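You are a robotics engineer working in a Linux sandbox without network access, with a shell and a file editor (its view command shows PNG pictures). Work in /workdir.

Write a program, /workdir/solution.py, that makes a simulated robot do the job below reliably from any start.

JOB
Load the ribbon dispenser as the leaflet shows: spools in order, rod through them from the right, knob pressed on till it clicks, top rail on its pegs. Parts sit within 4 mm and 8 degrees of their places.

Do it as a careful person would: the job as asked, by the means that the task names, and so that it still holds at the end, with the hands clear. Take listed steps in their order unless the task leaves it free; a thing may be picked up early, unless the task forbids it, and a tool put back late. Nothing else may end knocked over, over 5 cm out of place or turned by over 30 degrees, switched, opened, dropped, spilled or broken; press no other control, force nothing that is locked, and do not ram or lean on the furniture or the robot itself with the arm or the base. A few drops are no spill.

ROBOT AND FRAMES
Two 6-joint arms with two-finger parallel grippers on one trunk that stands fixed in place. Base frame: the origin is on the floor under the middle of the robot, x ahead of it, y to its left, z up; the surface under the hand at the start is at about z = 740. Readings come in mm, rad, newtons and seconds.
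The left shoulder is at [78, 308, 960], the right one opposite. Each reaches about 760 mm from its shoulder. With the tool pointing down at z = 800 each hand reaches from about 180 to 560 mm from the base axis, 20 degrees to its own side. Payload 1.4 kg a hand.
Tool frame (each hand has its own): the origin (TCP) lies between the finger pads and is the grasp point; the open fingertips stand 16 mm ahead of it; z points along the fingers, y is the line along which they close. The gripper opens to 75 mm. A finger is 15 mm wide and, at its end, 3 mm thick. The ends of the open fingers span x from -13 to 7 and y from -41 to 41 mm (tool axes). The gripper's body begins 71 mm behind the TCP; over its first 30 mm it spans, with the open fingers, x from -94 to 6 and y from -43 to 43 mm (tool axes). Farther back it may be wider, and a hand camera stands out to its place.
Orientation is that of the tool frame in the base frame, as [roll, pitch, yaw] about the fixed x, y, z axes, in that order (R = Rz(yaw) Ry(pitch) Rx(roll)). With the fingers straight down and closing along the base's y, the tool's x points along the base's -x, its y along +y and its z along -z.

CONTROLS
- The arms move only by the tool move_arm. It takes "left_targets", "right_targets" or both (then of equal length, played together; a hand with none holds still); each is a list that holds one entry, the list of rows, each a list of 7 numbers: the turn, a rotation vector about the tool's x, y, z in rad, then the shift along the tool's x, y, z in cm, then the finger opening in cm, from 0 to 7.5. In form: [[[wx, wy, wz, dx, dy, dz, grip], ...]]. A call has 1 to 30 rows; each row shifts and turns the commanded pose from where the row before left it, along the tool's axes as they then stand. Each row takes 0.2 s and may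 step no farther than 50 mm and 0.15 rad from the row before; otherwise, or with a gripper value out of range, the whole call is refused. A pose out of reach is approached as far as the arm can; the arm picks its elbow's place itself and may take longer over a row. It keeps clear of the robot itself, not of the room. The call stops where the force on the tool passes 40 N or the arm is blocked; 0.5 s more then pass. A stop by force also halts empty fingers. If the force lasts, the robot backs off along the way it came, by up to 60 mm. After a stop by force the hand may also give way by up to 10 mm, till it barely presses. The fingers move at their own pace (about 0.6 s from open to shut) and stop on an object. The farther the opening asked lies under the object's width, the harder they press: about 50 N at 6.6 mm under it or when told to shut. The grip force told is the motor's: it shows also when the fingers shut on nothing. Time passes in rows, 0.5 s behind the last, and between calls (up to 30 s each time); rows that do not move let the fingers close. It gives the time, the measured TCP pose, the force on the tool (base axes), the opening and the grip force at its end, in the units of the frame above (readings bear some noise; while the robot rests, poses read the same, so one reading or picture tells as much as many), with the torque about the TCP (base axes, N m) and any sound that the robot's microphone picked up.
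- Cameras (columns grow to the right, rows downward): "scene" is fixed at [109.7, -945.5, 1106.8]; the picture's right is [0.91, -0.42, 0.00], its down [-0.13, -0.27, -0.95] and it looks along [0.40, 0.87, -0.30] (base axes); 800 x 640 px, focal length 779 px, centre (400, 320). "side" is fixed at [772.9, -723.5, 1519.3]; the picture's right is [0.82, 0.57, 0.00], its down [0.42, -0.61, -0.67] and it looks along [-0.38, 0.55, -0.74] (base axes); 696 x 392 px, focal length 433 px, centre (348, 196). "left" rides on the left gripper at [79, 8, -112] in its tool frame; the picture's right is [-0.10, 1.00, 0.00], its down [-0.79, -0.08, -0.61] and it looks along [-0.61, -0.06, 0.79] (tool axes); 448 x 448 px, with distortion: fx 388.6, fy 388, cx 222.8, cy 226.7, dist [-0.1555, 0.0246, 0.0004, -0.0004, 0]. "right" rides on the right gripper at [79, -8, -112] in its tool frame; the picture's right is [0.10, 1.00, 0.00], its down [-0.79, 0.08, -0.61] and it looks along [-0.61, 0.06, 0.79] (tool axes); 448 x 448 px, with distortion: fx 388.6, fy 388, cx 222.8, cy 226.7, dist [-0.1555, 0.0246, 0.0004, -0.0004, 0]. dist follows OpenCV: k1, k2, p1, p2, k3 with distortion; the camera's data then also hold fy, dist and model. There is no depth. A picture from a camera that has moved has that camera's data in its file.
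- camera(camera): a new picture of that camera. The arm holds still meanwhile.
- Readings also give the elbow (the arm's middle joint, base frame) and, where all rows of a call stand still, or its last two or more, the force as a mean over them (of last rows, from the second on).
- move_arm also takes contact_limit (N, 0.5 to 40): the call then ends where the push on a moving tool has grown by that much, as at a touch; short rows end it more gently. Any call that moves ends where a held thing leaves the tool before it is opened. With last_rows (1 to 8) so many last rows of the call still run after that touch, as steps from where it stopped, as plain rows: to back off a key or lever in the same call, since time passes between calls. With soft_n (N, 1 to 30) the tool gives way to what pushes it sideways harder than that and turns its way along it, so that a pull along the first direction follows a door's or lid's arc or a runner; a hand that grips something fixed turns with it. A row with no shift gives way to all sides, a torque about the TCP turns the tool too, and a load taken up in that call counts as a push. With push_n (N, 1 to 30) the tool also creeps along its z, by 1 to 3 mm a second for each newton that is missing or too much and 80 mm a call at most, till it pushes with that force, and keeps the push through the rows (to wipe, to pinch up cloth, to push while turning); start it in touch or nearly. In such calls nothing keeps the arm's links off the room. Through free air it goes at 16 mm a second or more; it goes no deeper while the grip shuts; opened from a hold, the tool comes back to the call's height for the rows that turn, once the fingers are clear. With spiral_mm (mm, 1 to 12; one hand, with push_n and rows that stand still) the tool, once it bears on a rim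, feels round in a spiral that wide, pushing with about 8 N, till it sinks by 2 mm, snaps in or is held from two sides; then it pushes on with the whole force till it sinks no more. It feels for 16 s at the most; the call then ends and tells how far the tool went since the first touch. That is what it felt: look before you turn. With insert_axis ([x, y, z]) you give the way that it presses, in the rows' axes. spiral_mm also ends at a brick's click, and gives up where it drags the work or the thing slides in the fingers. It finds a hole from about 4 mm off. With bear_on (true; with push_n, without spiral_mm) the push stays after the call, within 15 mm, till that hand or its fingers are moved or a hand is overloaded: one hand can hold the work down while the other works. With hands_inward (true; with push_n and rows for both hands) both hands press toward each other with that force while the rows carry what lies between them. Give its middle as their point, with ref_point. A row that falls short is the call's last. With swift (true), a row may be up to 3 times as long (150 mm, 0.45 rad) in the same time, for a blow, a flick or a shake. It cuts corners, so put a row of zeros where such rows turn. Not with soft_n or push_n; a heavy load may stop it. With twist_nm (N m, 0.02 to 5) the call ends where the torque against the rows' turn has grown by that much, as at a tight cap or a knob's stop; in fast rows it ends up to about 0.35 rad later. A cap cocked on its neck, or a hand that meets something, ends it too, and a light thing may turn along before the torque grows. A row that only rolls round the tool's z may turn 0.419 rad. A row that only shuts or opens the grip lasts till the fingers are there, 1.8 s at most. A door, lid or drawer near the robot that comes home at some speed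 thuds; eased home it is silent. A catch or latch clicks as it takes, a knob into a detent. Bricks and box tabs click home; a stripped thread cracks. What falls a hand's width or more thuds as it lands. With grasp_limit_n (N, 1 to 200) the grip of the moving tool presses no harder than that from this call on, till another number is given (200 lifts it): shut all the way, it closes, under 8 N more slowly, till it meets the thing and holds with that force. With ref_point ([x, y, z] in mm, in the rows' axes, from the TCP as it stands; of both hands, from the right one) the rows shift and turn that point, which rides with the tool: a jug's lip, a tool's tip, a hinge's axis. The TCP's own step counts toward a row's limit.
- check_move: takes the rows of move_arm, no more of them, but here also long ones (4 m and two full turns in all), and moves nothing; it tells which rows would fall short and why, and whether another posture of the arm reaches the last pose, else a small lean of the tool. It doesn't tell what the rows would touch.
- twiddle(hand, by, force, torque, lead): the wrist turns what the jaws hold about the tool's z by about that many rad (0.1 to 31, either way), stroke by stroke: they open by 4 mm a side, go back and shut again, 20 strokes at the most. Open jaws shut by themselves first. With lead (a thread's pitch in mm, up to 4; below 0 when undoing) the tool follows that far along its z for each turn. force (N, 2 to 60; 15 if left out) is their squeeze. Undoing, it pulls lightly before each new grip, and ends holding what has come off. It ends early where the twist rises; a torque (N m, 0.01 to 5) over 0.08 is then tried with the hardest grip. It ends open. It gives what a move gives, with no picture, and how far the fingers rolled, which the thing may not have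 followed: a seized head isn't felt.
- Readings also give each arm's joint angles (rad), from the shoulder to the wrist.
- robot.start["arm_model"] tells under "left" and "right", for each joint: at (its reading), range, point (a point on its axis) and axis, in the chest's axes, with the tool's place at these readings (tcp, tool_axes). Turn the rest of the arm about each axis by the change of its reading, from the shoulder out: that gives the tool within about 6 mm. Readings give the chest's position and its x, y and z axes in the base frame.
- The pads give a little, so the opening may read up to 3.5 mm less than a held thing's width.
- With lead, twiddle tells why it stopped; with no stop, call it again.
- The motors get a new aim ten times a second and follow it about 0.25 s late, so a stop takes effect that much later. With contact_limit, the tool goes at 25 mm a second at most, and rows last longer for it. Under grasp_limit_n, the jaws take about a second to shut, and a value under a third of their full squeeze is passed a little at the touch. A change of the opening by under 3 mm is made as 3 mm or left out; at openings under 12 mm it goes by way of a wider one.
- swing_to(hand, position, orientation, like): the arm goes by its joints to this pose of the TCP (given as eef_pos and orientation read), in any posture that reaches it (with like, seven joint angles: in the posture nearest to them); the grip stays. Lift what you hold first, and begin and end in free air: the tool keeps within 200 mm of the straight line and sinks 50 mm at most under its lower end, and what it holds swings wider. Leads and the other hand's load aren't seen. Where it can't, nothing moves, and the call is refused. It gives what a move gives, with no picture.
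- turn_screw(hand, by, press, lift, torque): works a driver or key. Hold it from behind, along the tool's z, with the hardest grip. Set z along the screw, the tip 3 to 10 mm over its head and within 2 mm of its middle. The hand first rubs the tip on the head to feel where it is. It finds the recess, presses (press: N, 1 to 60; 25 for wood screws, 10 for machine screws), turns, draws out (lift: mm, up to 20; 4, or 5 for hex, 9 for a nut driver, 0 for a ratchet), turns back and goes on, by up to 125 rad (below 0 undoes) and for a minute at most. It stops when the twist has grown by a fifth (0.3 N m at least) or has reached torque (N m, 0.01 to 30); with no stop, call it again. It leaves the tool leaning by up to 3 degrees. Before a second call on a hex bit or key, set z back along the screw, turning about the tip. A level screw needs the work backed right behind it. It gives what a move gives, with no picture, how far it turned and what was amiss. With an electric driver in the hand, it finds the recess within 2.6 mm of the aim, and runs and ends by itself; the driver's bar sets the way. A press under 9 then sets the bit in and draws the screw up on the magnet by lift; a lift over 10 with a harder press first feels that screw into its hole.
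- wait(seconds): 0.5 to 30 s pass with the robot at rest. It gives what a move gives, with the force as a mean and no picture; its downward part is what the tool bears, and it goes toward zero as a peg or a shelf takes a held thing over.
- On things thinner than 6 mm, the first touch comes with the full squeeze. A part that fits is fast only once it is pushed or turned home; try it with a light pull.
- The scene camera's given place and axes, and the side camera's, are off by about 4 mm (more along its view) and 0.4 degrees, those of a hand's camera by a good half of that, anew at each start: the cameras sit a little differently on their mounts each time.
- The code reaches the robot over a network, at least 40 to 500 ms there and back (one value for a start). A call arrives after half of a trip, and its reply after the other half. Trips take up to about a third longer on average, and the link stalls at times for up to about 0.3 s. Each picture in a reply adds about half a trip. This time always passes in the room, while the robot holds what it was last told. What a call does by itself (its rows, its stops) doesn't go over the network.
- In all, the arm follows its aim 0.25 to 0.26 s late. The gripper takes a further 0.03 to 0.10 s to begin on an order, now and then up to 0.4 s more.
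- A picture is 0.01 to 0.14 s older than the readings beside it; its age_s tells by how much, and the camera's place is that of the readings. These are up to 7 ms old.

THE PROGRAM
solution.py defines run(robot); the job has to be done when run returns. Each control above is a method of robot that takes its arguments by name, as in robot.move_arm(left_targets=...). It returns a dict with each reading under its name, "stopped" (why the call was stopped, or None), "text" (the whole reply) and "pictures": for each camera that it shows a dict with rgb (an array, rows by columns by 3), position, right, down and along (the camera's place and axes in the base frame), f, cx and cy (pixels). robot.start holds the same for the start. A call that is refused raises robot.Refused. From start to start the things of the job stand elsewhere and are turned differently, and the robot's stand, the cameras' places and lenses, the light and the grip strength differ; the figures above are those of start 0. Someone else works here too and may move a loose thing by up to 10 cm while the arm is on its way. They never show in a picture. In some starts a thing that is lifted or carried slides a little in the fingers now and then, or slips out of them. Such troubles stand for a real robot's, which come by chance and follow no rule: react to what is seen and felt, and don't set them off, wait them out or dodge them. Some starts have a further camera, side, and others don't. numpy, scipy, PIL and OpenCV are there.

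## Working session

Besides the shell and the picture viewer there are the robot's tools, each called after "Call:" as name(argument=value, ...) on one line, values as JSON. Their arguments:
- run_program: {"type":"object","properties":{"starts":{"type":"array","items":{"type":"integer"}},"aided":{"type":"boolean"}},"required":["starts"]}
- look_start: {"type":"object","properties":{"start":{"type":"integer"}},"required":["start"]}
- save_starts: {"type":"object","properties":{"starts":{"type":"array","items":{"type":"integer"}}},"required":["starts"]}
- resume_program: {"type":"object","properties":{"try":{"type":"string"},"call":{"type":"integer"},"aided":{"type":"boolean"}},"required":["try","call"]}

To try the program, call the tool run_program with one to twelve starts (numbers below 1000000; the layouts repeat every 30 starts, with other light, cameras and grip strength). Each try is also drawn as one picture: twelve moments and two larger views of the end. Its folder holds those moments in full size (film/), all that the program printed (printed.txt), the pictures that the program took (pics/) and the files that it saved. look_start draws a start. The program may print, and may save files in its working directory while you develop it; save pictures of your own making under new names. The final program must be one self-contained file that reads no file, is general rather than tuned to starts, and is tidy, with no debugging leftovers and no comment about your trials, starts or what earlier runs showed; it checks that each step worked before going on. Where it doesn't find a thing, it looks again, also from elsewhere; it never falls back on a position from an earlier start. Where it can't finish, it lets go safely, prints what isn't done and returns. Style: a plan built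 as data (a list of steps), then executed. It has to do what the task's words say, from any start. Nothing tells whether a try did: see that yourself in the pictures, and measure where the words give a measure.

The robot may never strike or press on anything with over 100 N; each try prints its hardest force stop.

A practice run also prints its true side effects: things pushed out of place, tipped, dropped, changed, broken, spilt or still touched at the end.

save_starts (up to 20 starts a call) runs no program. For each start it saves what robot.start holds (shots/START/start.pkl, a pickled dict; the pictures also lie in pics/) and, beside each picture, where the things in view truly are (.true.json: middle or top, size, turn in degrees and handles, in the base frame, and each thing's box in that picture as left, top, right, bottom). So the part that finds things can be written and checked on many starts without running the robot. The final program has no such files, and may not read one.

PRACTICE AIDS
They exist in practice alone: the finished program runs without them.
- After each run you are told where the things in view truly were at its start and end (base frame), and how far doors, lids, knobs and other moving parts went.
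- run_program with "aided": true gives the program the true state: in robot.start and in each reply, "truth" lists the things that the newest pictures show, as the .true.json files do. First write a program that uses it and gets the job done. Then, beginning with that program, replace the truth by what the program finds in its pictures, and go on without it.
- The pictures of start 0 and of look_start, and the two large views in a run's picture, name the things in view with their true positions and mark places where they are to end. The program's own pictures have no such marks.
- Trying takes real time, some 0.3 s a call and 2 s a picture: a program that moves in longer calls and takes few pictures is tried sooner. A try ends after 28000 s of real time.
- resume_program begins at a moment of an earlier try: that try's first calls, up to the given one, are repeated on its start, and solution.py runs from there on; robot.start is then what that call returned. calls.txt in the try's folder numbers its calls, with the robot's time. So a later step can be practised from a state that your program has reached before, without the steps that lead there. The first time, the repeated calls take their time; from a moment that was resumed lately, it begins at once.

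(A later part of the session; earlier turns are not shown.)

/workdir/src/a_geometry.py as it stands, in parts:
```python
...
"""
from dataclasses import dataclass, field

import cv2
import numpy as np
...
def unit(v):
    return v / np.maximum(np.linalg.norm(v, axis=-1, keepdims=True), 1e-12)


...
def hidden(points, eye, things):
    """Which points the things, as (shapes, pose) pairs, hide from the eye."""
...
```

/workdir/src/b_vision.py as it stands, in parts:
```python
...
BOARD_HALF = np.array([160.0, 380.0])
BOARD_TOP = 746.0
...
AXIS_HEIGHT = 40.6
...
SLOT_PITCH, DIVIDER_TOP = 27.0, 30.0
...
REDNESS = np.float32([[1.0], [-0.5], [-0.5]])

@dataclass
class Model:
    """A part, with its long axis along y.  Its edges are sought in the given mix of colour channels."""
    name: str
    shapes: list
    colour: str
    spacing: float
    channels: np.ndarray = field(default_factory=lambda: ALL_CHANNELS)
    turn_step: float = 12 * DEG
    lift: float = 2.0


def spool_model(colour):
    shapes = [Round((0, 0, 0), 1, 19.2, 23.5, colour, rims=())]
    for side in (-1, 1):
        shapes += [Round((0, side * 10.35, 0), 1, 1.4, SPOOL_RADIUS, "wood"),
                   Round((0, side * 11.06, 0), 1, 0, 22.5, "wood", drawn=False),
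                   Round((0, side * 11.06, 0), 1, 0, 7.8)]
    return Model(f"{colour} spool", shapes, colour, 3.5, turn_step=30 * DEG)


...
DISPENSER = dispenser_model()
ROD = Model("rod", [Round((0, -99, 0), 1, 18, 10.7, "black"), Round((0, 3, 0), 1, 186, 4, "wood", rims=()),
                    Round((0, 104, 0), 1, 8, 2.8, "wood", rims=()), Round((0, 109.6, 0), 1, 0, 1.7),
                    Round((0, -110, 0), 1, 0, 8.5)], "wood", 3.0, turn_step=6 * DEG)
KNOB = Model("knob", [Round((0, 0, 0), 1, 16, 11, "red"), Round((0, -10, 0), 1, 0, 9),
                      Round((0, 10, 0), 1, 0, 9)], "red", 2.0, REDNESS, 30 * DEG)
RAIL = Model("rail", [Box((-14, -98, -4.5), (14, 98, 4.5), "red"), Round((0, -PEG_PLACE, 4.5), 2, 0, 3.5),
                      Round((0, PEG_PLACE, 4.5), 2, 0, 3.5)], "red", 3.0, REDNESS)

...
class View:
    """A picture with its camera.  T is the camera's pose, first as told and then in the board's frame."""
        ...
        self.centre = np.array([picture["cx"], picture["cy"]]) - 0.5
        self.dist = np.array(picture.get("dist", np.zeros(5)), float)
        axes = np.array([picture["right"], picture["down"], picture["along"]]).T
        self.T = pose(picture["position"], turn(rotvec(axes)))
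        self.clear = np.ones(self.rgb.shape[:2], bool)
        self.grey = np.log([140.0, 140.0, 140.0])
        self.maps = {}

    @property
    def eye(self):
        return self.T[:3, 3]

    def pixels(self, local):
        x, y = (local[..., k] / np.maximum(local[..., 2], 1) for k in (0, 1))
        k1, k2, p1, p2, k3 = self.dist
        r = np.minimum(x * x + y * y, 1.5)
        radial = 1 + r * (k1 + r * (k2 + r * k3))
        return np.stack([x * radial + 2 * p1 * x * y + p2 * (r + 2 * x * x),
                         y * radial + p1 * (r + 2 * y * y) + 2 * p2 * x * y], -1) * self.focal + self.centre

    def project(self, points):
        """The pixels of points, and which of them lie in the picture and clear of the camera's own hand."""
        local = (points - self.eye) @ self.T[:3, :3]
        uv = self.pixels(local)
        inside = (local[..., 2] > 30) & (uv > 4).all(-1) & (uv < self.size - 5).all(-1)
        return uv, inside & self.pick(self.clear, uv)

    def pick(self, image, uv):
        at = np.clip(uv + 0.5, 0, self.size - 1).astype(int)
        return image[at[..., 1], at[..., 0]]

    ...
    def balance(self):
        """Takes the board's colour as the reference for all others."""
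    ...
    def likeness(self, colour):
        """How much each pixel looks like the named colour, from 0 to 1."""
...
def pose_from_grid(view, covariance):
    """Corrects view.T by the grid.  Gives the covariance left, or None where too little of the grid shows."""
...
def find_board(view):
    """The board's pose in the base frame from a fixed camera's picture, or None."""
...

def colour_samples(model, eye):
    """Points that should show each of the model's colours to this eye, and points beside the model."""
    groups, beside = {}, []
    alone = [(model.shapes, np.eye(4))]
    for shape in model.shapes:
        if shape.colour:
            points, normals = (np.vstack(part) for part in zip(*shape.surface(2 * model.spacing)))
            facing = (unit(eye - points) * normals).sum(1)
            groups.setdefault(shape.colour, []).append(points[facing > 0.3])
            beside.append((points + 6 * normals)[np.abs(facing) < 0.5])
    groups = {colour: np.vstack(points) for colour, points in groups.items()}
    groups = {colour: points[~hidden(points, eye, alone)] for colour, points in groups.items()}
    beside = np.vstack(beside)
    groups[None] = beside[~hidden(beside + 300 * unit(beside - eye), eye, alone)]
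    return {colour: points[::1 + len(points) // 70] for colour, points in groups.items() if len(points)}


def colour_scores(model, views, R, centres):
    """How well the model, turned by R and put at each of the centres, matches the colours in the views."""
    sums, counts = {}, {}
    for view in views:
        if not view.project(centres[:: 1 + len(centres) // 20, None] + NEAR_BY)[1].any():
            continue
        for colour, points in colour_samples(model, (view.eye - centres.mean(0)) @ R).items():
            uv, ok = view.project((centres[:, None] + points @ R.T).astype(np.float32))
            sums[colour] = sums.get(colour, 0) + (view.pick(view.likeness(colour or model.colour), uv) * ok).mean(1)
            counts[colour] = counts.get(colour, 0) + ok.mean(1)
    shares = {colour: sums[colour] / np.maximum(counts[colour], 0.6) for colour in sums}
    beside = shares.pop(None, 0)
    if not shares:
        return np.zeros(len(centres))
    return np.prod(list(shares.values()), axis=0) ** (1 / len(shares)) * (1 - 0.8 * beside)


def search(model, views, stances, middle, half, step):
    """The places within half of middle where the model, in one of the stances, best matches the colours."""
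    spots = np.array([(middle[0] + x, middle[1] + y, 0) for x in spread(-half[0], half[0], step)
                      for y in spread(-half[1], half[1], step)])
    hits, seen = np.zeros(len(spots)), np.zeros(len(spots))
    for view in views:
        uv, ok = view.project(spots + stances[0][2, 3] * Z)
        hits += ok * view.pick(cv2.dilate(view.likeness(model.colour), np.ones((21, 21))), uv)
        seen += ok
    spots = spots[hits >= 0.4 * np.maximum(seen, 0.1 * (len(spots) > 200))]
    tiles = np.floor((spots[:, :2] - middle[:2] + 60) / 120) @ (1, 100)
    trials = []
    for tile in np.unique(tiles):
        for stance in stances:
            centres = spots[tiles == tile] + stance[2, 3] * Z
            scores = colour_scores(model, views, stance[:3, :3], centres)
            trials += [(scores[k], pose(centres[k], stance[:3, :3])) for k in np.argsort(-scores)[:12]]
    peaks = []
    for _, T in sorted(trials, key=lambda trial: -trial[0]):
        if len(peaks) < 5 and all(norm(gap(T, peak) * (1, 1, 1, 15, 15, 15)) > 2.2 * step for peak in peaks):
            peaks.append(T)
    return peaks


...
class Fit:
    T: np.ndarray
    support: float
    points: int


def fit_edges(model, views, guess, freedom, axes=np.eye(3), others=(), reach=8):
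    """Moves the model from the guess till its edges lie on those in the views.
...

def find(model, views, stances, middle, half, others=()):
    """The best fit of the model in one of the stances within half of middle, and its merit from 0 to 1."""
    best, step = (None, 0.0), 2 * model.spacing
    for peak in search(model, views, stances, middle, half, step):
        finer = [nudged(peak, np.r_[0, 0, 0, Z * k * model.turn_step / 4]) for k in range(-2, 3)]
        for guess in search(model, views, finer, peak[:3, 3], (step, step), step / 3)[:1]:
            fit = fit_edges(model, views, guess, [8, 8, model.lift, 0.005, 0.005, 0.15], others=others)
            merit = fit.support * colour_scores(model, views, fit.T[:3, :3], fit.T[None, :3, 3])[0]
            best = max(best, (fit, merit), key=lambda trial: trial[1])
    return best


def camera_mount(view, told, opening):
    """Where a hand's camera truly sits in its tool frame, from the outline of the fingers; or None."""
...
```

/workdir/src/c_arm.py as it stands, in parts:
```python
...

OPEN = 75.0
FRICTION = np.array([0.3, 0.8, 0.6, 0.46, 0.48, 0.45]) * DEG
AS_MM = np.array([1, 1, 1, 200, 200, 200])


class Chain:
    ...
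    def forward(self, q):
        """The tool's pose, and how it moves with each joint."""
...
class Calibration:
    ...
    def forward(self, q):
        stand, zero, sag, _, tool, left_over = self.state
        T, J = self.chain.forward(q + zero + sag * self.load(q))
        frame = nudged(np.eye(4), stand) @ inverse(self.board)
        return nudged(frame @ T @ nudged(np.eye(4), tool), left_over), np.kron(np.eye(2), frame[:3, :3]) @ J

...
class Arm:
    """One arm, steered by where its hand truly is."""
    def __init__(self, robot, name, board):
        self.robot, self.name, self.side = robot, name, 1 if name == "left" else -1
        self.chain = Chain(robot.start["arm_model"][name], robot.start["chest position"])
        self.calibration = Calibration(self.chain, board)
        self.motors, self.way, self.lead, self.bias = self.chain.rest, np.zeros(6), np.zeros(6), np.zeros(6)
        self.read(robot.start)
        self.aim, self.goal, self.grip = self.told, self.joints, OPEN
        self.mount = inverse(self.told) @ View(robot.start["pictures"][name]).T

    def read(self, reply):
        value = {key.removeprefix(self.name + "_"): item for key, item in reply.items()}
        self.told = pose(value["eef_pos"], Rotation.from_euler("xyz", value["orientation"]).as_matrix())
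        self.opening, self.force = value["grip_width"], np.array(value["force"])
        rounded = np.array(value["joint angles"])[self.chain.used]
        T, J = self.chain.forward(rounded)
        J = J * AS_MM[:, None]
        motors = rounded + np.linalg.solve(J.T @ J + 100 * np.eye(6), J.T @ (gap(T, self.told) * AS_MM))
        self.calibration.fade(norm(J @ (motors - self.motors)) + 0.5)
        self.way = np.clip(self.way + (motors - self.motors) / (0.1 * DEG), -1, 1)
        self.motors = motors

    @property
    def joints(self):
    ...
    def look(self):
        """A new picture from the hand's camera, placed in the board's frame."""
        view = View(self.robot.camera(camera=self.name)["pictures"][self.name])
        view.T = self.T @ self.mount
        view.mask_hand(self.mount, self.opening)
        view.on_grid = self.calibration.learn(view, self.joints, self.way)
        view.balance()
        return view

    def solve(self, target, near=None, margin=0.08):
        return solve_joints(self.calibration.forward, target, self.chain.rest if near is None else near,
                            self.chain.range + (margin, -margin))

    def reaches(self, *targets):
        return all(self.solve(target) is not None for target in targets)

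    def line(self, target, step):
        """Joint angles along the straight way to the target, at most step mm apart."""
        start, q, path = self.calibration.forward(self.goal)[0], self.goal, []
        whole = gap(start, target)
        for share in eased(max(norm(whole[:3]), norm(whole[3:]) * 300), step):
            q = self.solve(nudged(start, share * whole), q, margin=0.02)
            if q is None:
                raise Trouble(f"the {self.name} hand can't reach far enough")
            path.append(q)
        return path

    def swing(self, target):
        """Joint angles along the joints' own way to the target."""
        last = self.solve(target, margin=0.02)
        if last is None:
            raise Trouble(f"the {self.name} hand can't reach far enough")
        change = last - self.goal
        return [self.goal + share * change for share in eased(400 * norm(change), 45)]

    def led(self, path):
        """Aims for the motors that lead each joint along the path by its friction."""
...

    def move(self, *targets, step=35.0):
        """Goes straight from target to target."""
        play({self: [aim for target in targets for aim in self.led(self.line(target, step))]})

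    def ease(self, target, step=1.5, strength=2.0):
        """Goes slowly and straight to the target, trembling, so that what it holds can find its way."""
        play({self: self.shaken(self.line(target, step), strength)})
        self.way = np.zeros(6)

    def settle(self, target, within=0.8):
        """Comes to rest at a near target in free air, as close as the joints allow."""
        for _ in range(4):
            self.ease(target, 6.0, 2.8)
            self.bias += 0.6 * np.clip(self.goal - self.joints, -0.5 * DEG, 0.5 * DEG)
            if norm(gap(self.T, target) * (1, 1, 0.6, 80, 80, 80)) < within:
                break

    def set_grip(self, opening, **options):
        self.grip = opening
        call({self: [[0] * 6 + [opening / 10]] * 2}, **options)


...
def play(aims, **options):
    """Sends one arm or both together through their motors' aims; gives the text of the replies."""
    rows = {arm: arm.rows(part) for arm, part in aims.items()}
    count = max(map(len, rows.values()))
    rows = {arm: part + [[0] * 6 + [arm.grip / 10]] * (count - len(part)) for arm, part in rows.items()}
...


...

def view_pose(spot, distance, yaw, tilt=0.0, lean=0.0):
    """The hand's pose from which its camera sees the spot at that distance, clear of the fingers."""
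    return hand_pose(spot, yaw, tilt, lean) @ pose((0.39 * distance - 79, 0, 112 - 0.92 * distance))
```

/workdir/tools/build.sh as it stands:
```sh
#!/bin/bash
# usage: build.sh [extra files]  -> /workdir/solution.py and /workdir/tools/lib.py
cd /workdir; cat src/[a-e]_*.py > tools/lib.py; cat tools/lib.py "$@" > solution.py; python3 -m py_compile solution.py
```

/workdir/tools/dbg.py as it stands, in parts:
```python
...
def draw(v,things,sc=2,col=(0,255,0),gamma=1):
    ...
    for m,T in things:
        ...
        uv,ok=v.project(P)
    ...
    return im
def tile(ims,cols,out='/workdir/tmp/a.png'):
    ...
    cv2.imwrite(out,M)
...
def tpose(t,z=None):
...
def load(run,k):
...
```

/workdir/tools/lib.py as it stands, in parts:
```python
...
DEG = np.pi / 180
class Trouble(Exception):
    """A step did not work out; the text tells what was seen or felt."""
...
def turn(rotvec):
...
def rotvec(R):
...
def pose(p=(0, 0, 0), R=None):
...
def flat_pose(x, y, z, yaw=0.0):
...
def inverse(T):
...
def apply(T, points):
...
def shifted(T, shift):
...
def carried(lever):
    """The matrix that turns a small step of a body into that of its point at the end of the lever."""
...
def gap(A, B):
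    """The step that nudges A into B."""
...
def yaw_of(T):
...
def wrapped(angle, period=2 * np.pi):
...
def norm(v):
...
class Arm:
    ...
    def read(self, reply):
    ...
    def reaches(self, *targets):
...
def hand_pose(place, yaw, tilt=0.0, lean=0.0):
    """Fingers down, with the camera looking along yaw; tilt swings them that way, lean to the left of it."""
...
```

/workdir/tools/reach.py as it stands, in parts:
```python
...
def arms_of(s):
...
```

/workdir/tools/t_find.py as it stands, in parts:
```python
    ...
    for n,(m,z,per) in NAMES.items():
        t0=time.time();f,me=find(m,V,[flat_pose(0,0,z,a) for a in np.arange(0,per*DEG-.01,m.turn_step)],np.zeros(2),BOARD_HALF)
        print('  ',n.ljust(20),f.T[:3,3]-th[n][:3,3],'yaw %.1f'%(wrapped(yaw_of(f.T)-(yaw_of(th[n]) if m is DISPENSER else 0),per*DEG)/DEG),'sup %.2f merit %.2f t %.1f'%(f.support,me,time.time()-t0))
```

```bash
cd /workdir && python3 - <<'E'
s=open('src/b_vision.py').read()
i=s.index('def colour_samples(');j=s.index('def colour_scores')
s=s[:i]+'''def thinned(points, count):
    return points[np.linspace(0, len(points) - 1, min(count, len(points))).astype(int)]


def colour_samples(model, eye):
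    """Points that should show each of the model's colours to this eye, and points beside the model."""
    points, normals, colours = model.surface
    facing, alone = (unit(eye - points) * normals).sum(1), [(model.shapes, np.eye(4))]
    front = thinned(np.nonzero(facing > 0.3)[0], 260)
    beside = thinned((points + 6 * normals)[np.abs(facing) < 0.5], 160)
    shown = ~hidden(np.vstack([points[front], beside + 300 * unit(beside - eye)]), eye, alone)
    front, beside = front[shown[:len(front)]], beside[shown[len(front):]]
    groups = {None: beside, **{colour: points[front[colours[front] == colour]] for colour in set(colours[front])}}
    return {colour: thinned(part, 45) for colour, part in groups.items() if len(part)}


'''+s[j:]
s=s.replace('''    lift: float = 2.0
''','''    lift: float = 2.0

    @cached_property
    def surface(self):
        """Points on the coloured shapes, their normals and their colours."""
        patches = [(points, normals, [shape.colour] * len(points)) for shape in self.shapes if shape.colour
                   for points, normals in shape.surface(2 * self.spacing)]
        return [np.concatenate(part) for part in zip(*patches)]
''')
open('src/b_vision.py','w').write(s)
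s=open('src/a_geometry.py').read()
s=s.replace("import dataclass, field\n","import dataclass, field\nfrom functools import cached_property\n")
open('src/a_geometry.py','w').write(s)
E
tools/build.sh; cd tools; python3 t_find.py 010_start9 010_start5 010_start23 | cut -c1-100
```

```text
010_start9
   ribbon dispenser     [ 0.23 -0.3  -0.05] yaw -0.5 sup 0.89 merit 0.59 t 7.4
   spool rod            [-0.74  0.1  -0.13] yaw -0.0 sup 0.89 merit 0.80 t 16.0
   red top rail         [-0.73  0.44  0.37] yaw 0.0 sup 0.89 merit 0.81 t 1.5
   red end knob         [0.61 0.37 0.13] yaw -1.5 sup 0.69 merit 0.62 t 0.9
   red satin spool      [ 0.25 -0.45 -0.42] yaw -0.1 sup 0.85 merit 0.64 t 1.0
   black satin spool    [ 0.13  0.05 -0.25] yaw 0.1 sup 0.90 merit 0.51 t 2.6
   pink satin spool     [ 0.16 -0.44 -0.32] yaw -0.1 sup 0.85 merit 0.64 t 1.1
   green satin spool    [ 1.   -0.45 -0.46] yaw 0.1 sup 0.81 merit 0.57 t 0.6
   white satin spool    [ 0.2  -0.04 -0.39] yaw 0.1 sup 0.84 merit 0.58 t 2.5
   blue satin spool     [ 0.23 -0.52 -0.46] yaw -0.0 sup 0.91 merit 0.58 t 0.6
   yellow satin spool   [ 1.33  0.02 -0.61] yaw -0.1 sup 0.90 merit 0.77 t 0.7
010_start5
   ribbon dispenser     [ 0.    1.01 -0.02] yaw 0.6 sup 0.86 merit 0.51 t 5.7
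   spool rod            [ 2.17  1.09 -0.15] yaw 0.0 sup 0.89 merit 0.83 t 11.4
   red top rail         [ 2.06 -0.8   0.35] yaw 0.0 sup 0.92 merit 0.83 t 1.2
   red end knob         [-1.85 -0.82  0.21] yaw -0.5 sup 0.71 merit 0.60 t 0.7
   red satin spool      [-1.87  0.99 -0.32] yaw -0.0 sup 0.85 merit 0.66 t 0.8
   black satin spool    [-2.    0.04 -0.21] yaw 0.1 sup 0.90 merit 0.45 t 2.1
   pink satin spool     [-0.85  0.93 -0.28] yaw -0.1 sup 0.83 merit 0.65 t 0.9
   green satin spool    [-2.96  1.05 -0.31] yaw 0.3 sup 0.82 merit 0.56 t 0.6
   white satin spool    [-1.94 -0.05 -0.38] yaw 0.1 sup 0.83 merit 0.62 t 2.2
   blue satin spool     [-1.74  0.69 -0.78] yaw 0.1 sup 0.88 merit 0.54 t 0.6
   yellow satin spool   [-2.86  0.07 -0.48] yaw -0.1 sup 0.88 merit 0.73 t 0.7
010_start23
   ribbon dispenser     [ 0.72  0.79 -0.1 ] yaw 0.8 sup 0.91 merit 0.71 t 5.8
   spool rod            [ 1.28  1.08 -0.15] yaw -0.0 sup 0.86 merit 0.73 t 12.1
   red top rail         [ 1.18 -0.52  0.26] yaw -0.0 sup 0.92 merit 0.84 t 1.4
   red end knob         [-0.84 -0.51 -0.63] yaw 86.0 sup 0.39 merit 0.36 t 0.7
   red satin spool      [-1.69  0.65 -0.39] yaw -0.0 sup 0.81 merit 0.61 t 0.9
   black satin spool    [-1.83  0.2  -0.12] yaw -0.0 sup 0.86 merit 0.38 t 2.2
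   pink satin spool     [-0.79  0.61 -0.27] yaw -0.4 sup 0.78 merit 0.61 t 1.0
   green satin spool    [-1.8   0.61 -0.38] yaw -0.0 sup 0.78 merit 0.56 t 0.5
   white satin spool    [-1.79  0.02 -0.53] yaw -0.0 sup 0.76 merit 0.61 t 2.4
   blue satin spool     [-1.71  0.4  -0.83] yaw -0.1 sup 0.84 merit 0.52 t 0.7
   yellow satin spool   [-1.74  0.22 -0.35] yaw -0.1 sup 0.82 merit 0.63 t 0.7
```

```bash
cd /workdir && sed -i 's/if len(peaks) < 5 and all(norm(gap(T, peak) \* (1, 1, 1, 15, 15, 15))/if len(peaks) < 6 and all(norm(gap(T, peak) * (1, 1, 1, 40, 40, 40))/' src/b_vision.py && tools/build.sh && cat > tools/reach3.py <<'E'
from reach import *
for s in range(30):
    a,B,th=arms_of(s);D=inverse(B)@tpose(th['ribbon dispenser'],746)
    spot=np.clip(apply(inverse(B),(370,-90,746))[:2],(-95,-40),(30,60));o=[]
    for h in('right','left'):
        for fl in(0,1):
            for t in(0,15,30):
                G=flat_pose(0,0,0,fl*np.pi)@hand_pose((-3-t/5,0,38),0,t*DEG)
                if a[h].reaches(D@G,D@G@pose(-60*Z)):
                    ys=[y for y in range(-180,180,10) if a[h].reaches(flat_pose(-20,10,15,y*DEG)@G)]
                    o.append(f"{h[0]}{fl}t{t}{'*' if a[h].reaches(flat_pose(*spot,15)@G) else ''}({len(ys)*10})");break
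    print(s,B[:2,3],D[:2,3].round(),round(yaw_of(D)/DEG),spot.round(),*o)
E
cd tools; python3 reach3.py
```

```text
0 [ 403. -173.] [ 30. -23.] 176 [-33.  60.] r1t0(240)
1 [ 376. -144.] [-29. -23.] -179 [-7. 54.] r1t0(230) l1t30(180)
2 [361. -99.] [ 49. -16.] 7 [9. 9.] r0t0*(240) l0t30*(210)
3 [485. -10.] [-43. -20.] 85 [-95. -40.] r0t0*(120) l1t15(230)
4 [386. -50.] [55. 13.] -145 [-17. -40.] r1t0(230) l0t0*(230) l1t15(230)
5 [ 386. -151.] [75. -3.] 126 [-16.  60.] r0t0*(240) r1t0(240) l1t30(160)
6 [388. -53.] [-53.  14.] -148 [-19. -36.] r1t0(240) l0t0*(230) l1t0(230)
7 [ 438. -144.] [-16.  13.] 148 [-70.  52.] r1t0(240) l1t30(130)
8 [491. -27.] [-29. -33.] -99 [-95. -40.] r1t0(140) l0t30*(180)
9 [ 428. -209.] [ 40. -12.] -82 [-56.  60.] r0t0*(240) r1t0(240)
10 [412. -41.] [ 19. -15.] -74 [-43. -40.] r0t0*(240) r1t0(240) l0t15*(220)
11 [433. -15.] [69. -2.] 82 [-63. -40.] r0t15*(230) l1t30(210)
12 [475. -47.] [ 46. -15.] 70 [-95. -40.] r0t15*(220)
13 [ 448. -185.] [-78.   0.] 82 [-76.  60.] r0t0*(240) r1t0(240) l1t30(70)
14 [375. -56.] [62.  7.] -12 [ -6. -34.] r0t0*(230) l0t15*(230)
15 [384. -10.] [-62.  -2.] -110 [-13. -40.] r1t0(240) l0t0*(240) l1t0(240)
16 [ 408. -194.] [-73. -34.] -115 [-40.  60.] r1t0(230)
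17 [377. -23.] [ 61. -13.] 135 [ -3. -40.] r0t0*(240) r1t0(240) l1t15(220)
18 [ 377. -115.] [-55.  -7.] 166 [-8. 25.] r1t0(240) l1t15(230)
19 [ 380. -105.] [-29.   1.] 34 [-10.  15.] r0t0*(240) l0t0*(160) l1t0(160)
20 [ 380. -152.] [ 40. -42.] -68 [-13.  60.] r0t0*(240) r1t0(240) l0t30*(160)
21 [472.  -9.] [ -1. -44.] -19 [-95. -40.] r0t0*(160) l0t15*(220)
22 [ 391. -132.] [43. 19.] -132 [-22.  42.] r1t0(230)
23 [312. -49.] [ 36. -98.] 4 [ 30. -40.] r0t0*(240) l0t15*(220)
24 [478. -38.] [-23. -65.] -103 [-95. -40.] r1t0(240) l0t30*(180)
25 [ 380. -122.] [ 75. -12.] 158 [-11.  32.] r1t0(240) l1t30(190)
26 [365. -83.] [ 34. -82.] 173 [ 5. -7.] r1t0(240) l1t30(210)
27 [ 377. -129.] [-54. -20.] -30 [-8. 39.] r0t0*(240) r1t0(240) l0t15*(220)
28 [386. -59.] [-63. -20.] -157 [-17. -31.] r1t0(240) l0t0*(230) l1t0(230)
29 [426. -63.] [-78.  12.] -110 [-57. -25.] r1t0(240) l0t0*(160)
```

```bash
cd /workdir && python3 - <<'E'
s=open('src/c_arm.py').read()
s=s.replace('''        self.mount = inverse(self.told) @ View(robot.start["pictures"][name]).T
''','''        self.told_mount = self.mount = inverse(self.told) @ View(robot.start["pictures"][name]).T
        self.held, self.in_hand = None, np.eye(4)
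''')
s=s.replace('''        self.told = pose(value["eef_pos"], Rotation.from_euler("xyz", value["orientation"]).as_matrix())
        self.opening, self.force = value["grip_width"], np.array(value["force"])
        rounded = np.array(value["joint angles"])[self.chain.used]
        T, J = self.chain.forward(rounded)
        J = J * AS_MM[:, None]
        motors = rounded + np.linalg.solve(J.T @ J + 100 * np.eye(6), J.T @ (gap(T, self.told) * AS_MM))
''','''        self.opening, self.force = value["grip_width"], np.array(value["force"])
        self.follow(pose(value["eef_pos"], Rotation.from_euler("xyz", value["orientation"]).as_matrix()),
                    np.array(value["joint angles"])[self.chain.used])

    def follow(self, told, rough_angles):
        """Takes the motors' angles from the told pose, which is read more finely than they are."""
        T, J = self.chain.forward(rough_angles)
        self.told, J = told, J * AS_MM[:, None]
        motors = rough_angles + np.linalg.solve(J.T @ J + 100 * np.eye(6), J.T @ (gap(T, told) * AS_MM))
''')
s=s.replace('''        view.T = self.T @ self.mount
''','''        self.follow(view.T @ inverse(self.told_mount), self.motors)
        view.T = self.T @ self.mount
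''')
s=s.replace('''    def reaches(self, *targets):
        return all(self.solve(target) is not None for target in targets)
''','''    def reaches(self, *targets):
        """Whether the hand gets to all the targets and stays clear of the robot's stand there."""
        corners = np.vstack([apply(self.calibration.board @ T, HAND_CORNERS) for T in targets])
        clear = ((corners[:, 0] > 160) | (corners[:, 2] > 880)).all()
        return clear and all(self.solve(T) is not None for T in targets)

    def first_in_reach(self, targets, rise=0.0):
        for T in targets:
            if self.reaches(T, shifted(T, rise * Z)):
                return T
        raise Trouble(f"the {self.name} hand can't reach far enough")

    def above(self, T, height):
        """T raised to the height, and drawn toward the shoulder as far as the reach asks."""
        T = shifted(T, max(height - T[2, 3], 0) * Z)
        inward = unit((apply(inverse(self.calibration.board), self.chain.points[0]) - T[:3, 3]) * (1, 1, 0))
        choices = (shifted(T, drawn * inward) for drawn in (0, 15, 30, -20, 50, -40, 80))
        return next((choice for choice in choices if self.solve(choice, margin=0.04) is not None), T)
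''')
s=s.replace('''    def move(self, *targets, step=35.0):
        """Goes straight from target to target."""
        play({self: [aim for target in targets for aim in self.led(self.line(target, step))]})
''','''    def route(self, target, height=SAFE_HEIGHT):
        """Aims that take the hand to the target, over the top of all that stands on the board."""
        start = self.calibration.forward(self.goal)[0]
        up, over = self.above(start, height), self.above(target, height)
        rise = self.line(up, 30)
        goal, self.goal = self.goal, rise[-1]
        try:
            try:
                across = self.line(over, 45)
            except Trouble:
                across = self.swing(over)
            self.goal = across[-1]
            path = rise + across + self.line(target, 30)
        finally:
            self.goal = goal
        return self.led(path)

    def go(self, target, height=SAFE_HEIGHT):
        play({self: self.route(target, height)})
        self.check_arrival()

    def move(self, target, step=25.0):
        play({self: self.led(self.line(target, step))})

    def check_arrival(self):
        miss = norm(gap(self.T, self.calibration.forward(self.goal)[0])[:3])
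        if miss > 15:
            raise Trouble(f"the {self.name} hand stopped {miss:.0f} mm short of its aim")
''')
s=s.replace("OPEN = 75.0\n","OPEN = 75.0\nSAFE_HEIGHT = 130.0\nHAND_CORNERS = [(x, y, z) for x, z in ((0, 16), (-94, -71), (92, -112)) for y in (-30, 30)]\n")
s=s.replace('''def view_pose(''','''def tip_pose(place, yaw, tilt=0.0):
    """The hand's pose that has the middle of its fingertips at the place."""
    return hand_pose(place, yaw, tilt) @ pose((-0.4, 0, -16))


def view_pose(''')
open('src/c_arm.py','w').write(s)

s=open('src/b_vision.py').read()
s=s.replace("@dataclass\nclass Model:","@dataclass(eq=False)\nclass Model:")
s=s.replace('''    best, step = (None, 0.0), 2 * model.spacing
''','''    fits, step = [Fit(stances[0], 0.0, 0)], 2 * model.spacing
''')
s=s.replace('''            fit = fit_edges(model, views, guess, [8, 8, model.lift, 0.005, 0.005, 0.15], others=others)
            merit = fit.support * colour_scores(model, views, fit.T[:3, :3], fit.T[None, :3, 3])[0]
            best = max(best, (fit, merit), key=lambda trial: trial[1])
    return best
''','''            fits.append(measure(model, views, guess, others=others))
    return max(fits, key=lambda fit: fit.merit)
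''')
s=s.replace('''def find(model''','''def measure(model, views, guess, freedom=None, **options):
    """Fits the model near the guess, by default as standing on the board, and rates the fit by the colours too."""
    fit = fit_edges(model, views, guess, freedom or [8, 8, model.lift, 0.005, 0.005, 0.15], **options)
    fit.merit = fit.support * colour_scores(model, views, fit.T[:3, :3], fit.T[None, :3, 3])[0]
    return fit


def find(model''')
s=s.replace('''within half of middle, and its merit from 0 to 1."""''','''within half of middle."""''')
s=s.replace("    points: int\n","    points: int\n    merit: float = 0.0\n")
s=s.replace("    lift: float = 2.0\n","    lift: float = 2.0\n    height: float = 0.0\n    turn_span: float = np.pi\n")
s=s.replace("turn_step=30 * DEG)","turn_step=30 * DEG, height=27.0)")
s=s.replace("turn_step=6 * DEG)","turn_step=6 * DEG, height=20.0, turn_span=2 * np.pi)")
s=s.replace("REDNESS, 30 * DEG)","REDNESS, 30 * DEG, height=16.0)")
s=s.replace('"red", 3.0, REDNESS)','"red", 3.0, REDNESS, height=11.4)')
s=s.replace('''    @cached_property
    def surface''','''    @property
    def stances(self):
        return [flat_pose(0, 0, self.height, yaw) for yaw in np.arange(0, self.turn_span - 0.01, self.turn_step)]

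    @cached_property
    def surface''')
open('src/b_vision.py','w').write(s)
E
sed -i 's/f,me=find(m,V,\[flat_pose(0,0,z,a) for a in np.arange(0,per\*DEG-.01,m.turn_step)\],np.zeros(2),BOARD_HALF)/f=find(m,V,m.stances,np.zeros(2),BOARD_HALF);me=f.merit/' tools/t_find.py
cat > src/d_job.py <<'E'


# -------------------------------------------------------------------------------------------- the bench

ORDER = ("red", "black", "pink", "green", "white", "blue")
SPOOLS = {colour: spool_model(colour) for colour in (*ORDER, "yellow")}
PARTS = (DISPENSER, ROD, KNOB, RAIL, *SPOOLS.values())
SURE = 0.25


class Bench:
    """The two arms, the fixed camera and where the parts were last seen."""

    def __init__(self, robot):
        self.robot, self.arms, self.places = robot, [], {}

    def scene(self):
        view = View(self.robot.camera(camera="scene")["pictures"]["scene"])
        view.T = self.scene_pose
        view.balance()
        return view

    def others(self, model):
        """All parts but this one, as they may hide it."""
        places = {**self.places, **{arm.held: arm.T @ arm.in_hand for arm in self.arms if arm.held}}
        return [(other.shapes, T) for other, T in places.items() if other is not model]

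    def note(self, model, fit):
        """Keeps a sure fit as the part's place, turned the way round that it was; tells whether it was sure."""
        if fit.merit >= SURE:
            before = yaw_of(self.places.get(model, np.eye(4)))
            self.places[model] = flat_pose(*fit.T[:3, 3], before + wrapped(yaw_of(fit.T) - before, model.turn_span))
        return fit.merit >= SURE

    def follow(self, model, views):
        """Measures the part at or near its last place; tells whether it is there."""
        place, others = self.places[model], self.others(model)
        fit = measure(model, views, place, others=others)
        if fit.merit < 0.4 or fit.support < 0.6:
            fit = max(fit, find(model, views, model.stances, place[:2, 3], (110, 110), others), key=lambda f: f.merit)
        return self.note(model, fit)

    def survey(self, models):
        """Looks over the whole board with both hands and the fixed camera for the parts."""
        views = []
        for x, y, yaws in ((-70, 320, (90, 0, -90)), (70, 300, (0,)), (50, 190, (90, 45)), (0, 45, (90,))):
            play({arm: arm.route(sight(arm, (x, y * arm.side, 0), 300, -arm.side * DEG * np.array(yaws)))
                  for arm in self.arms})
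            views += [arm.look() for arm in self.arms]
        views.append(self.scene())
        missing = [model.name for model in models
                   if not self.note(model, find(model, views, model.stances, np.zeros(2), BOARD_HALF))]
        if missing:
            raise Trouble(f"can't find the {', the '.join(missing)}")

    def park(self, *arms):
        play({arm: arm.route(inverse(self.board) @ hand_pose((300, 470 * arm.side, 940), 0.3 * arm.side))
              for arm in arms})


def sight(arm, spot, distance, yaws):
    """A pose within reach from which the arm's camera sees the spot."""
    slants = ((10, 0), (20, 0), (0, 0), (15, 15), (15, -15), (-10, 0), (30, 0), (30, 30), (30, -30))
    return arm.first_in_reach(view_pose(spot, distance, yaw, tilt * DEG, lean * DEG)
                              for tilt, lean in slants for yaw in yaws)


def rolled(T, grasp):
    """The hand's poses for a grasp on a round part at T, from upright on to ever more leaning."""
    return (T @ pose(R=turn(-Y * lean * DEG)) @ grasp for lean in (0, 8, 15, -8, 22, -15, 30))


def take(bench, arm, model, choose, width, force):
    """Looks at the part from close by, grips it at the pose that choose gives for its place, and lifts it."""
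    for _ in range(4):
        place = bench.places[model]
        grasp = choose(place)
        arm.go(arm.above(grasp @ pose(-40 * Z), grasp[2, 3] + 65))
        if not bench.follow(model, [arm.look()]):
            bench.survey([model])
        elif norm(gap(place, bench.places[model]) * AS_MM / (1, 1, 1, 4, 4, 4)) < 8:
            break
    else:
        raise Trouble(f"the {model.name} isn't where it was seen")
    grasp = bench.places[model] @ inverse(place) @ grasp
    arm.move(shifted(grasp, 10 * Z))
    arm.settle(grasp)
    if not bench.note(model, measure(model, [arm.look()], bench.places[model], others=bench.others(model))):
        raise Trouble(f"the {model.name} doesn't show between the fingers")
    arm.in_hand = inverse(arm.T) @ bench.places[model]
    arm.in_hand[1, 3] = 0
    arm.set_grip(0, grasp_limit_n=force)
    if not width - 5 < arm.opening < width + 2:
        raise Trouble(f"the fingers closed to {arm.opening:.0f} mm on the {model.name}, not to {width:.0f}")
    arm.held = model


def check_hold(bench, arm, views, freedom):
    """Measures anew how the held part sits in the hand."""
    fit = measure(arm.held, views, arm.T @ arm.in_hand, freedom, axes=arm.T[:3, :3], others=bench.others(arm.held))
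    if fit.merit < SURE:
        raise Trouble(f"the {arm.held.name} doesn't show in the hand")
    arm.in_hand = inverse(arm.T) @ fit.T


def let_go(bench, arm, opening=OPEN):
    if arm.held:
        bench.places[arm.held], arm.held = arm.T @ arm.in_hand, None
    arm.set_grip(opening)


# -------------------------------------------------------------------------------------------- the steps

SPOOL_GRASPS = [tip_pose((0, 2.6, -8), -90 * DEG), *[tip_pose((0, 0, -8), -90 * DEG, 22 * DEG)] * 4,
                tip_pose((0, 1, -6), -90 * DEG, 32 * DEG)]
ROD_GRASP = tip_pose((0, -99, -8), -90 * DEG, -10 * DEG)
KNOB_GRASP = tip_pose((0, -3.5, -8), -90 * DEG, 42 * DEG)
RAIL_GRASP = tip_pose((0, 0, -4.5), 90 * DEG)


def get_bearings(bench):
    view = View(bench.robot.camera(camera="scene")["pictures"]["scene"])
    told, board = view.T, find_board(view)
    if board is None:
        raise Trouble("the board doesn't show")
    view.T = inverse(board) @ told
    doubt = carried(view.eye) @ np.diag(np.square([8, 8, 4, 0.01, 0.01, 0.02])) @ carried(view.eye).T
    pose_from_grid(view, doubt + np.diag(np.square([4, 4, 4, 0.005, 0.005, 0.005])))
    board, bench.scene_pose = told @ inverse(view.T), view.T
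    bench.board = flat_pose(*board[:2, 3], BOARD_TOP, yaw_of(board))
    bench.left, bench.right = bench.arms = [Arm(bench.robot, name, bench.board) for name in ("left", "right")]
    for arm in bench.arms:
        arm.mount = camera_mount(View(bench.robot.start["pictures"][arm.name]), arm.mount, arm.opening)
    bench.survey(PARTS)


def seat(dispenser, slot):
    return dispenser @ pose((0, (2.5 - slot) * SLOT_PITCH, AXIS_HEIGHT))


def room_around(bench, T, half):
    """How far the nearest other part stays from a rectangle at T."""
    points = np.vstack([apply(inverse(T) @ place, model.surface[0]) for model, place in bench.places.items()
                        if model is not DISPENSER])
    return np.linalg.norm(np.maximum(np.abs(points[:, :2]) - half, 0), axis=1).min()


def workable(bench, D, spare=0.0):
    """Whether both hands can do all their work on a dispenser at D, with so many mm to spare."""
    def within(arm, *poses):
        return arm.reaches(*(shifted(T, spare * way) for T in poses for way in ((X - Y, Y - X) if spare else (X,))))

    def spool_poses(slot, height):
        lean = pose(R=turn(-Y * 15 * DEG))
        return [shifted(seat(D, slot) @ lean @ SPOOL_GRASPS[slot], rise * Z) for rise in (0, height)]

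    return (abs(yaw_of(D)) < 8 * DEG and room_around(bench, D, (40, 95)) > 20 + spare
            and within(bench.left, *spool_poses(0, 70), *spool_poses(5, 55))
            and within(bench.left, D @ pose((0, 110, AXIS_HEIGHT)) @ KNOB_GRASP)
            and within(bench.right, *(D @ pose((0, y, AXIS_HEIGHT)) @ ROD_GRASP for y in (20, -225)))
            and within(bench.right, *(D @ pose(z * Z) @ RAIL_GRASP for z in (78, 105))))


def work_place(bench):
    handy = apply(inverse(bench.board), (370, -90, BOARD_TOP))
    places = sorted((flat_pose(x, y, 0) for x in range(-100, 41, 15) for y in range(-45, 76, 15)),
                    key=lambda T: norm(T[:3, 3] - handy))
    for spare in (8.0, 3.0, 0.0):
        for T in places:
            if workable(bench, T, spare):
                return T
    raise Trouble("there is no place for the dispenser that both hands reach")


def divider_grasps(arm, D):
    """Grasps across the three middle dividers, in the dispenser's frame, that the arm reaches."""
    for side in (0, np.pi):
        grasps = (flat_pose(0, 0, 0, side) @ tip_pose((-2, 0, 22), 0, tilt * DEG) for tilt in (0, 15, 30))
        yield from [grasp for grasp in grasps if arm.reaches(D @ grasp, D @ grasp @ pose(-50 * Z))][:1]


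def label_shows(view, D):
    """Whether the side of the dispenser that faces the camera bears the red label."""
    side = np.sign(apply(inverse(D), view.eye)[0])
    uv, ok = view.project(apply(D, [(40 * side, y, z) for y in range(-16, 17, 2) for z in (4, 7, 10)]))
    if ok.mean() < 0.5:
        raise Trouble("the dispenser's side is out of view")
    return view.pick(view.likeness("red"), uv[ok]).mean() > 0.2


def look_at_dispenser(bench):
    """Measures the dispenser from one of its long sides and finds out which side is its front."""
    arm = bench.right
    for _ in range(3):
        D = bench.places[DISPENSER]
        yaw = wrapped(yaw_of(D) - 0.4, np.pi) + 0.4
        arm.go(sight(arm, apply(D, 15 * Z), 260, (yaw, wrapped(yaw + np.pi))))
        view = arm.look()
        if not bench.follow(DISPENSER, [view]):
            bench.survey([DISPENSER])
        elif norm(gap(D, bench.places[DISPENSER]) * AS_MM / (1, 1, 1, 2, 2, 2)) < 20:
            D = bench.places[DISPENSER]
            if label_shows(view, D) != (apply(inverse(D), view.eye)[0] < 0):
                D = bench.places[DISPENSER] = D @ flat_pose(0, 0, 0, np.pi)
            return D
    raise Trouble("the dispenser isn't where it was seen")


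def carry_plan(bench, D, goal):
    """A grasp, and the dispenser's way to the goal or as far round toward it as the wrist turns."""
    arm, plans = bench.right, []
    middles = sorted((flat_pose(x, y, 0) for x in range(-60, 61, 20) for y in range(-40, 61, 20)),
                     key=lambda T: norm(T[:3, 3] - goal[:3, 3]) - 8 * min(room_around(bench, T, (0, 0)), 130))
    for grasp, middle, way_round in ((g, m, w) for g in divider_grasps(arm, D) for m in middles[:2] for w in (1, -1)):
        whole = way_round * (-way_round * yaw_of(D) % (2 * np.pi))
        way = [D]
        for yaw in yaw_of(D) + np.linspace(0, whole, int(abs(whole) / 0.25) + 2):
            if not arm.reaches(flat_pose(*middle[:2, 3], 16, yaw) @ grasp):
                break
            way.append(flat_pose(*middle[:2, 3], 0, yaw))
        else:
            way += [goal] * arm.reaches(goal @ grasp, goal @ pose(60 * Z) @ grasp)
        plans.append((10 * abs(yaw_of(way[-1])) + (way[-1] is not goal) + 0.01 * len(way), grasp, way))
    if not plans:
        raise Trouble("the dispenser is out of reach")
    return min(plans, key=lambda plan: plan[0])[1:]


def set_up_dispenser(bench):
    arm = bench.right
    bench.park(bench.left)
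    for _ in range(4):
        D = look_at_dispenser(bench)
        if workable(bench, D):
            return bench.park(arm)
        grasp, way = carry_plan(bench, D, work_place(bench))
        take(bench, arm, DISPENSER, lambda T: T @ grasp, 57, 30)
        arm.move(shifted(arm.T, 18 * Z), step=8)
        play({arm: [aim for T in way[1:] for aim in arm.led(arm.line(shifted(T, 18 * Z) @ grasp, 30))]})
        arm.move(way[-1] @ grasp, step=4)
        let_go(bench, arm)
    raise Trouble("the dispenser doesn't get to face the robot")


def load_spool(bench, colour, slot):
    arm, spool, grasp = bench.left, SPOOLS[colour], SPOOL_GRASPS[slot]
    if arm.held is not spool:
        take(bench, arm, spool, lambda T: arm.first_in_reach(rolled(T, grasp), 45), 50, 18)
        arm.in_hand = arm.in_hand @ pose(R=turn(Y * rotvec(grasp[:3, :3] @ arm.in_hand[:3, :3])[1]).T)
    target = seat(bench.places[DISPENSER], slot)
    lean = inverse(target) @ arm.first_in_reach(rolled(target, inverse(arm.in_hand)), 55) @ arm.in_hand

    def hand(aside, rise):
        return seat(bench.places[DISPENSER], slot) @ pose((0, aside, rise)) @ lean @ inverse(arm.in_hand)

    def offset():
        return apply(inverse(seat(bench.places[DISPENSER], slot)), (arm.T @ arm.in_hand)[:3, 3])

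    aside = (-8, -4, -4, -4, -4, 2)[slot]
    for rise in (65, 19):
        if rise > 20:
            arm.go(arm.above(hand(aside, rise), 0))
        else:
            arm.move(hand(aside, 24), step=12)
            arm.settle(hand(0, rise))
        view = arm.look()
        check_hold(bench, arm, [view], [3, 0.5, 3, 0.02, 0.06, 0.02])
        if not bench.follow(DISPENSER, [view]):
            raise Trouble("the dispenser isn't where it was seen")
    arm.settle(hand(0, 16.5), within=0.6)
    for aside in (0, 1.5, -1.5, 3, -3):
        arm.ease(hand(aside, 9))
        log("enter", aside, offset())
        if offset()[2] < 11.5:
            break
    else:
        raise Trouble(f"the {spool.name} stays on top of a divider")
    arm.ease(hand(0, 4 if slot == 5 else 0), step=3)
    log("seated", offset())
    let_go(bench, arm, 64)
    arm.grip = OPEN
    arm.move(shifted(arm.T, (0, -2 if slot == 0 else 0, 45)), step=15)
    view = arm.look()
    fit = measure(spool, [view], seat(bench.places[DISPENSER], slot), others=bench.others(spool))
    log("placed", gap(seat(bench.places[DISPENSER], slot), fit.T) * U, fit.support, fit.merit)
    bench.places[spool] = fit.T
E
cat > src/z_debug.py <<'E'


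import pickle,traceback
np.set_printoptions(precision=2,suppress=True,linewidth=170)
U=np.array([1,1,1,57.3,57.3,57.3])
SAVED=[];NOW=[0,0]
def log(*a):
    with open('log.txt','a') as f: print('%d/%.0f'%tuple(NOW),*[('%.2f'%x if isinstance(x,float) else x) for x in a],file=f)
def keep(v,tag=''):
    pickle.dump(dict(v.__dict__,maps={},rgb=v.rgb.astype('u1'),tag=tag,fits=None),open('v%03d.pkl'%len(SAVED),'wb'));v.k=len(SAVED);SAVED.append(tag)
_look=Arm.look
def look(self):
    b=self.T;t=self.told;v=_look(self);NOW[0]+=1;v.hand=self.T;v.opening=self.opening;v.mount=self.mount;keep(v,self.name)
    log(' look',v.k,self.name,v.on_grid,(gap(b,self.T)*U).round(1),'creep %.1f'%norm(gap(t,self.told)[:3]),'at',self.T[:3,3].round(),'grip',self.opening);return v
Arm.look=look
_scene=Bench.scene
def scene(self):
    v=_scene(self);NOW[0]+=1;keep(v,'scene');log(' scene',v.k);return v
Bench.scene=scene
_call=call
def call(rows,**o):
    NOW[0]+=1
    t=_call(rows,**o);NOW[1]=float(t.split()[1])
    for l in t.split('\n'):
        if not l.startswith(('time','left_','right_','chest','left joints','right joints')):log('  TEXT',l)
    return t
_measure=measure;DEPTH=[0]
def record(m,views,f):
    with open('fits.pkl','ab') as o:pickle.dump((m.name,[v.k for v in views],f.T,f.support,f.merit),o)
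def measure(m,views,guess,*a,**o):
    f=_measure(m,views,guess,*a,**o)
    if not DEPTH[0]:log('  fit',m.name,(gap(guess,f.T)*U).round(1),'sup',f.support,'merit',float(f.merit),'n',f.points);record(m,views,f)
    return f
_find=find
def find(m,views,*a,**o):
    DEPTH[0]+=1;f=_find(m,views,*a,**o);DEPTH[0]-=1
    log('  FIND',m.name,f.T[:3,3].round(1),'yaw',float(yaw_of(f.T)/DEG),'sup',f.support,'merit',float(f.merit));record(m,views,f);return f
E
cat > tmp/exp5.py <<'E'
def run(robot):
    b=Bench(robot);NOW[0]=1
    get_bearings(b);set_up_dispenser(b)
    for k,c in enumerate(ORDER):log('SPOOL',c);load_spool(b,c,k)
E
cat >> tools/dbg.py <<'E'
def fits(run):
    out=[]
    with open(f'/workdir/runs/{run}/fits.pkl','rb') as f:
        while True:
            try:out.append(pickle.load(f))
            except EOFError:return out
def show(run,ks,cols=4,sc=1,gamma=1):
    F=fits(run);M={m.name:m for m in PARTS};ims=[]
    for k in ks:
        v=load(run,k);th={n:T for n,vs,T,_,_ in F if k in vs};im=draw(v,[(M[n],T) for n,T in th.items()],sc,gamma=gamma)
        if v.tag=='scene':im=cv2.resize(im,None,fx=.56,fy=.56,interpolation=cv2.INTER_AREA)
        else:im=np.ascontiguousarray(im[::-1,::-1])
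        cv2.putText(im,str(k),(4,18),0,.6,(0,255,255),2);ims.append(im)
    tile(ims,cols)
E
cat > tools/show.py <<'E'
from dbg import *
# show.py run scale cols k k k-k
ks=[k for a in sys.argv[4:] for k in (range(int(a.split('-')[0]),int(a.split('-')[-1])+1))]
show(sys.argv[1],ks,int(sys.argv[3]),float(sys.argv[2]))
E
tools/build.sh src/z_debug.py tmp/exp5.py
```

```text
(no output)
```

Call:
run_program(starts=[0])

```text
start 0: the program crashed; ended at 242 s after 76 calls; force stops 0; side effects: none; picture: runs/011_start0/film.png
truly, at the start (base frame, mm): ribbon dispenser middle [433.0, -196.0, 789.0], turned 86.0 degrees; red satin spool middle [499.0, 106.0, 774.0], turned -115.0 degrees; black satin spool middle [409.0, 50.0, 774.0], turned -114.0 degrees; pink satin spool middle [498.0, -6.0, 774.0], turned -113.0 degrees; green satin spool middle [499.0, 162.0, 774.0], turned -116.0 degrees; white satin spool middle [409.0, 106.0, 774.0], turned -115.0 degrees; blue satin spool middle [499.0, 50.0, 774.0], turned -114.0 degrees; spool rod middle [513.0, -413.0, 766.0], turned -180.0 degrees; red top rail middle [303.0, -413.0, 757.0], turned -90.0 degrees; red end knob middle [309.0, 27.0, 763.0], turned -90.0 degrees; grey project board middle [403.0, -173.0, 753.0], turned -90.0 degrees; yellow satin spool middle [409.0, 162.0, 774.0], turned -116.0 degrees; ribbon dispenser leaflet middle [732.0, -259.0, 873.0], turned -78.0 degrees
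truly, at the end (base frame, mm): ribbon dispenser middle [373.0, -98.0, 789.0], turned 90.0 degrees; red satin spool middle [499.0, 106.0, 774.0], turned -23.0 degrees; black satin spool middle [409.0, 50.0, 774.0], turned -25.0 degrees; pink satin spool middle [498.0, -6.0, 774.0], turned -23.0 degrees; green satin spool middle [499.0, 162.0, 774.0], turned -23.0 degrees; white satin spool middle [409.0, 106.0, 774.0], turned -26.0 degrees; blue satin spool middle [499.0, 50.0, 774.0], turned -23.0 degrees; spool rod middle [513.0, -413.0, 766.0], turned -180.0 degrees; red top rail middle [303.0, -413.0, 757.0], turned -90.0 degrees; red end knob middle [309.0, 27.0, 763.0], turned -91.0 degrees; grey project board middle [403.0, -173.0, 753.0], turned -90.0 degrees; yellow satin spool middle [409.0, 162.0, 774.0], turned -26.0 degrees; ribbon dispenser leaflet middle [732.0, -259.0, 873.0], turned -78.0 degrees
Traceback (most recent call last):
  File "solution.py", line 1312, in run
    get_bearings(b);set_up_dispenser(b)
                    ~~~~~~~~~~~~~~~~^^^
  File "solution.py", line 1228, in set_up_dispenser
    raise Trouble("the dispenser doesn't get to face the robot")
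<run_path>.Trouble: the dispenser doesn't get to face the robot
```

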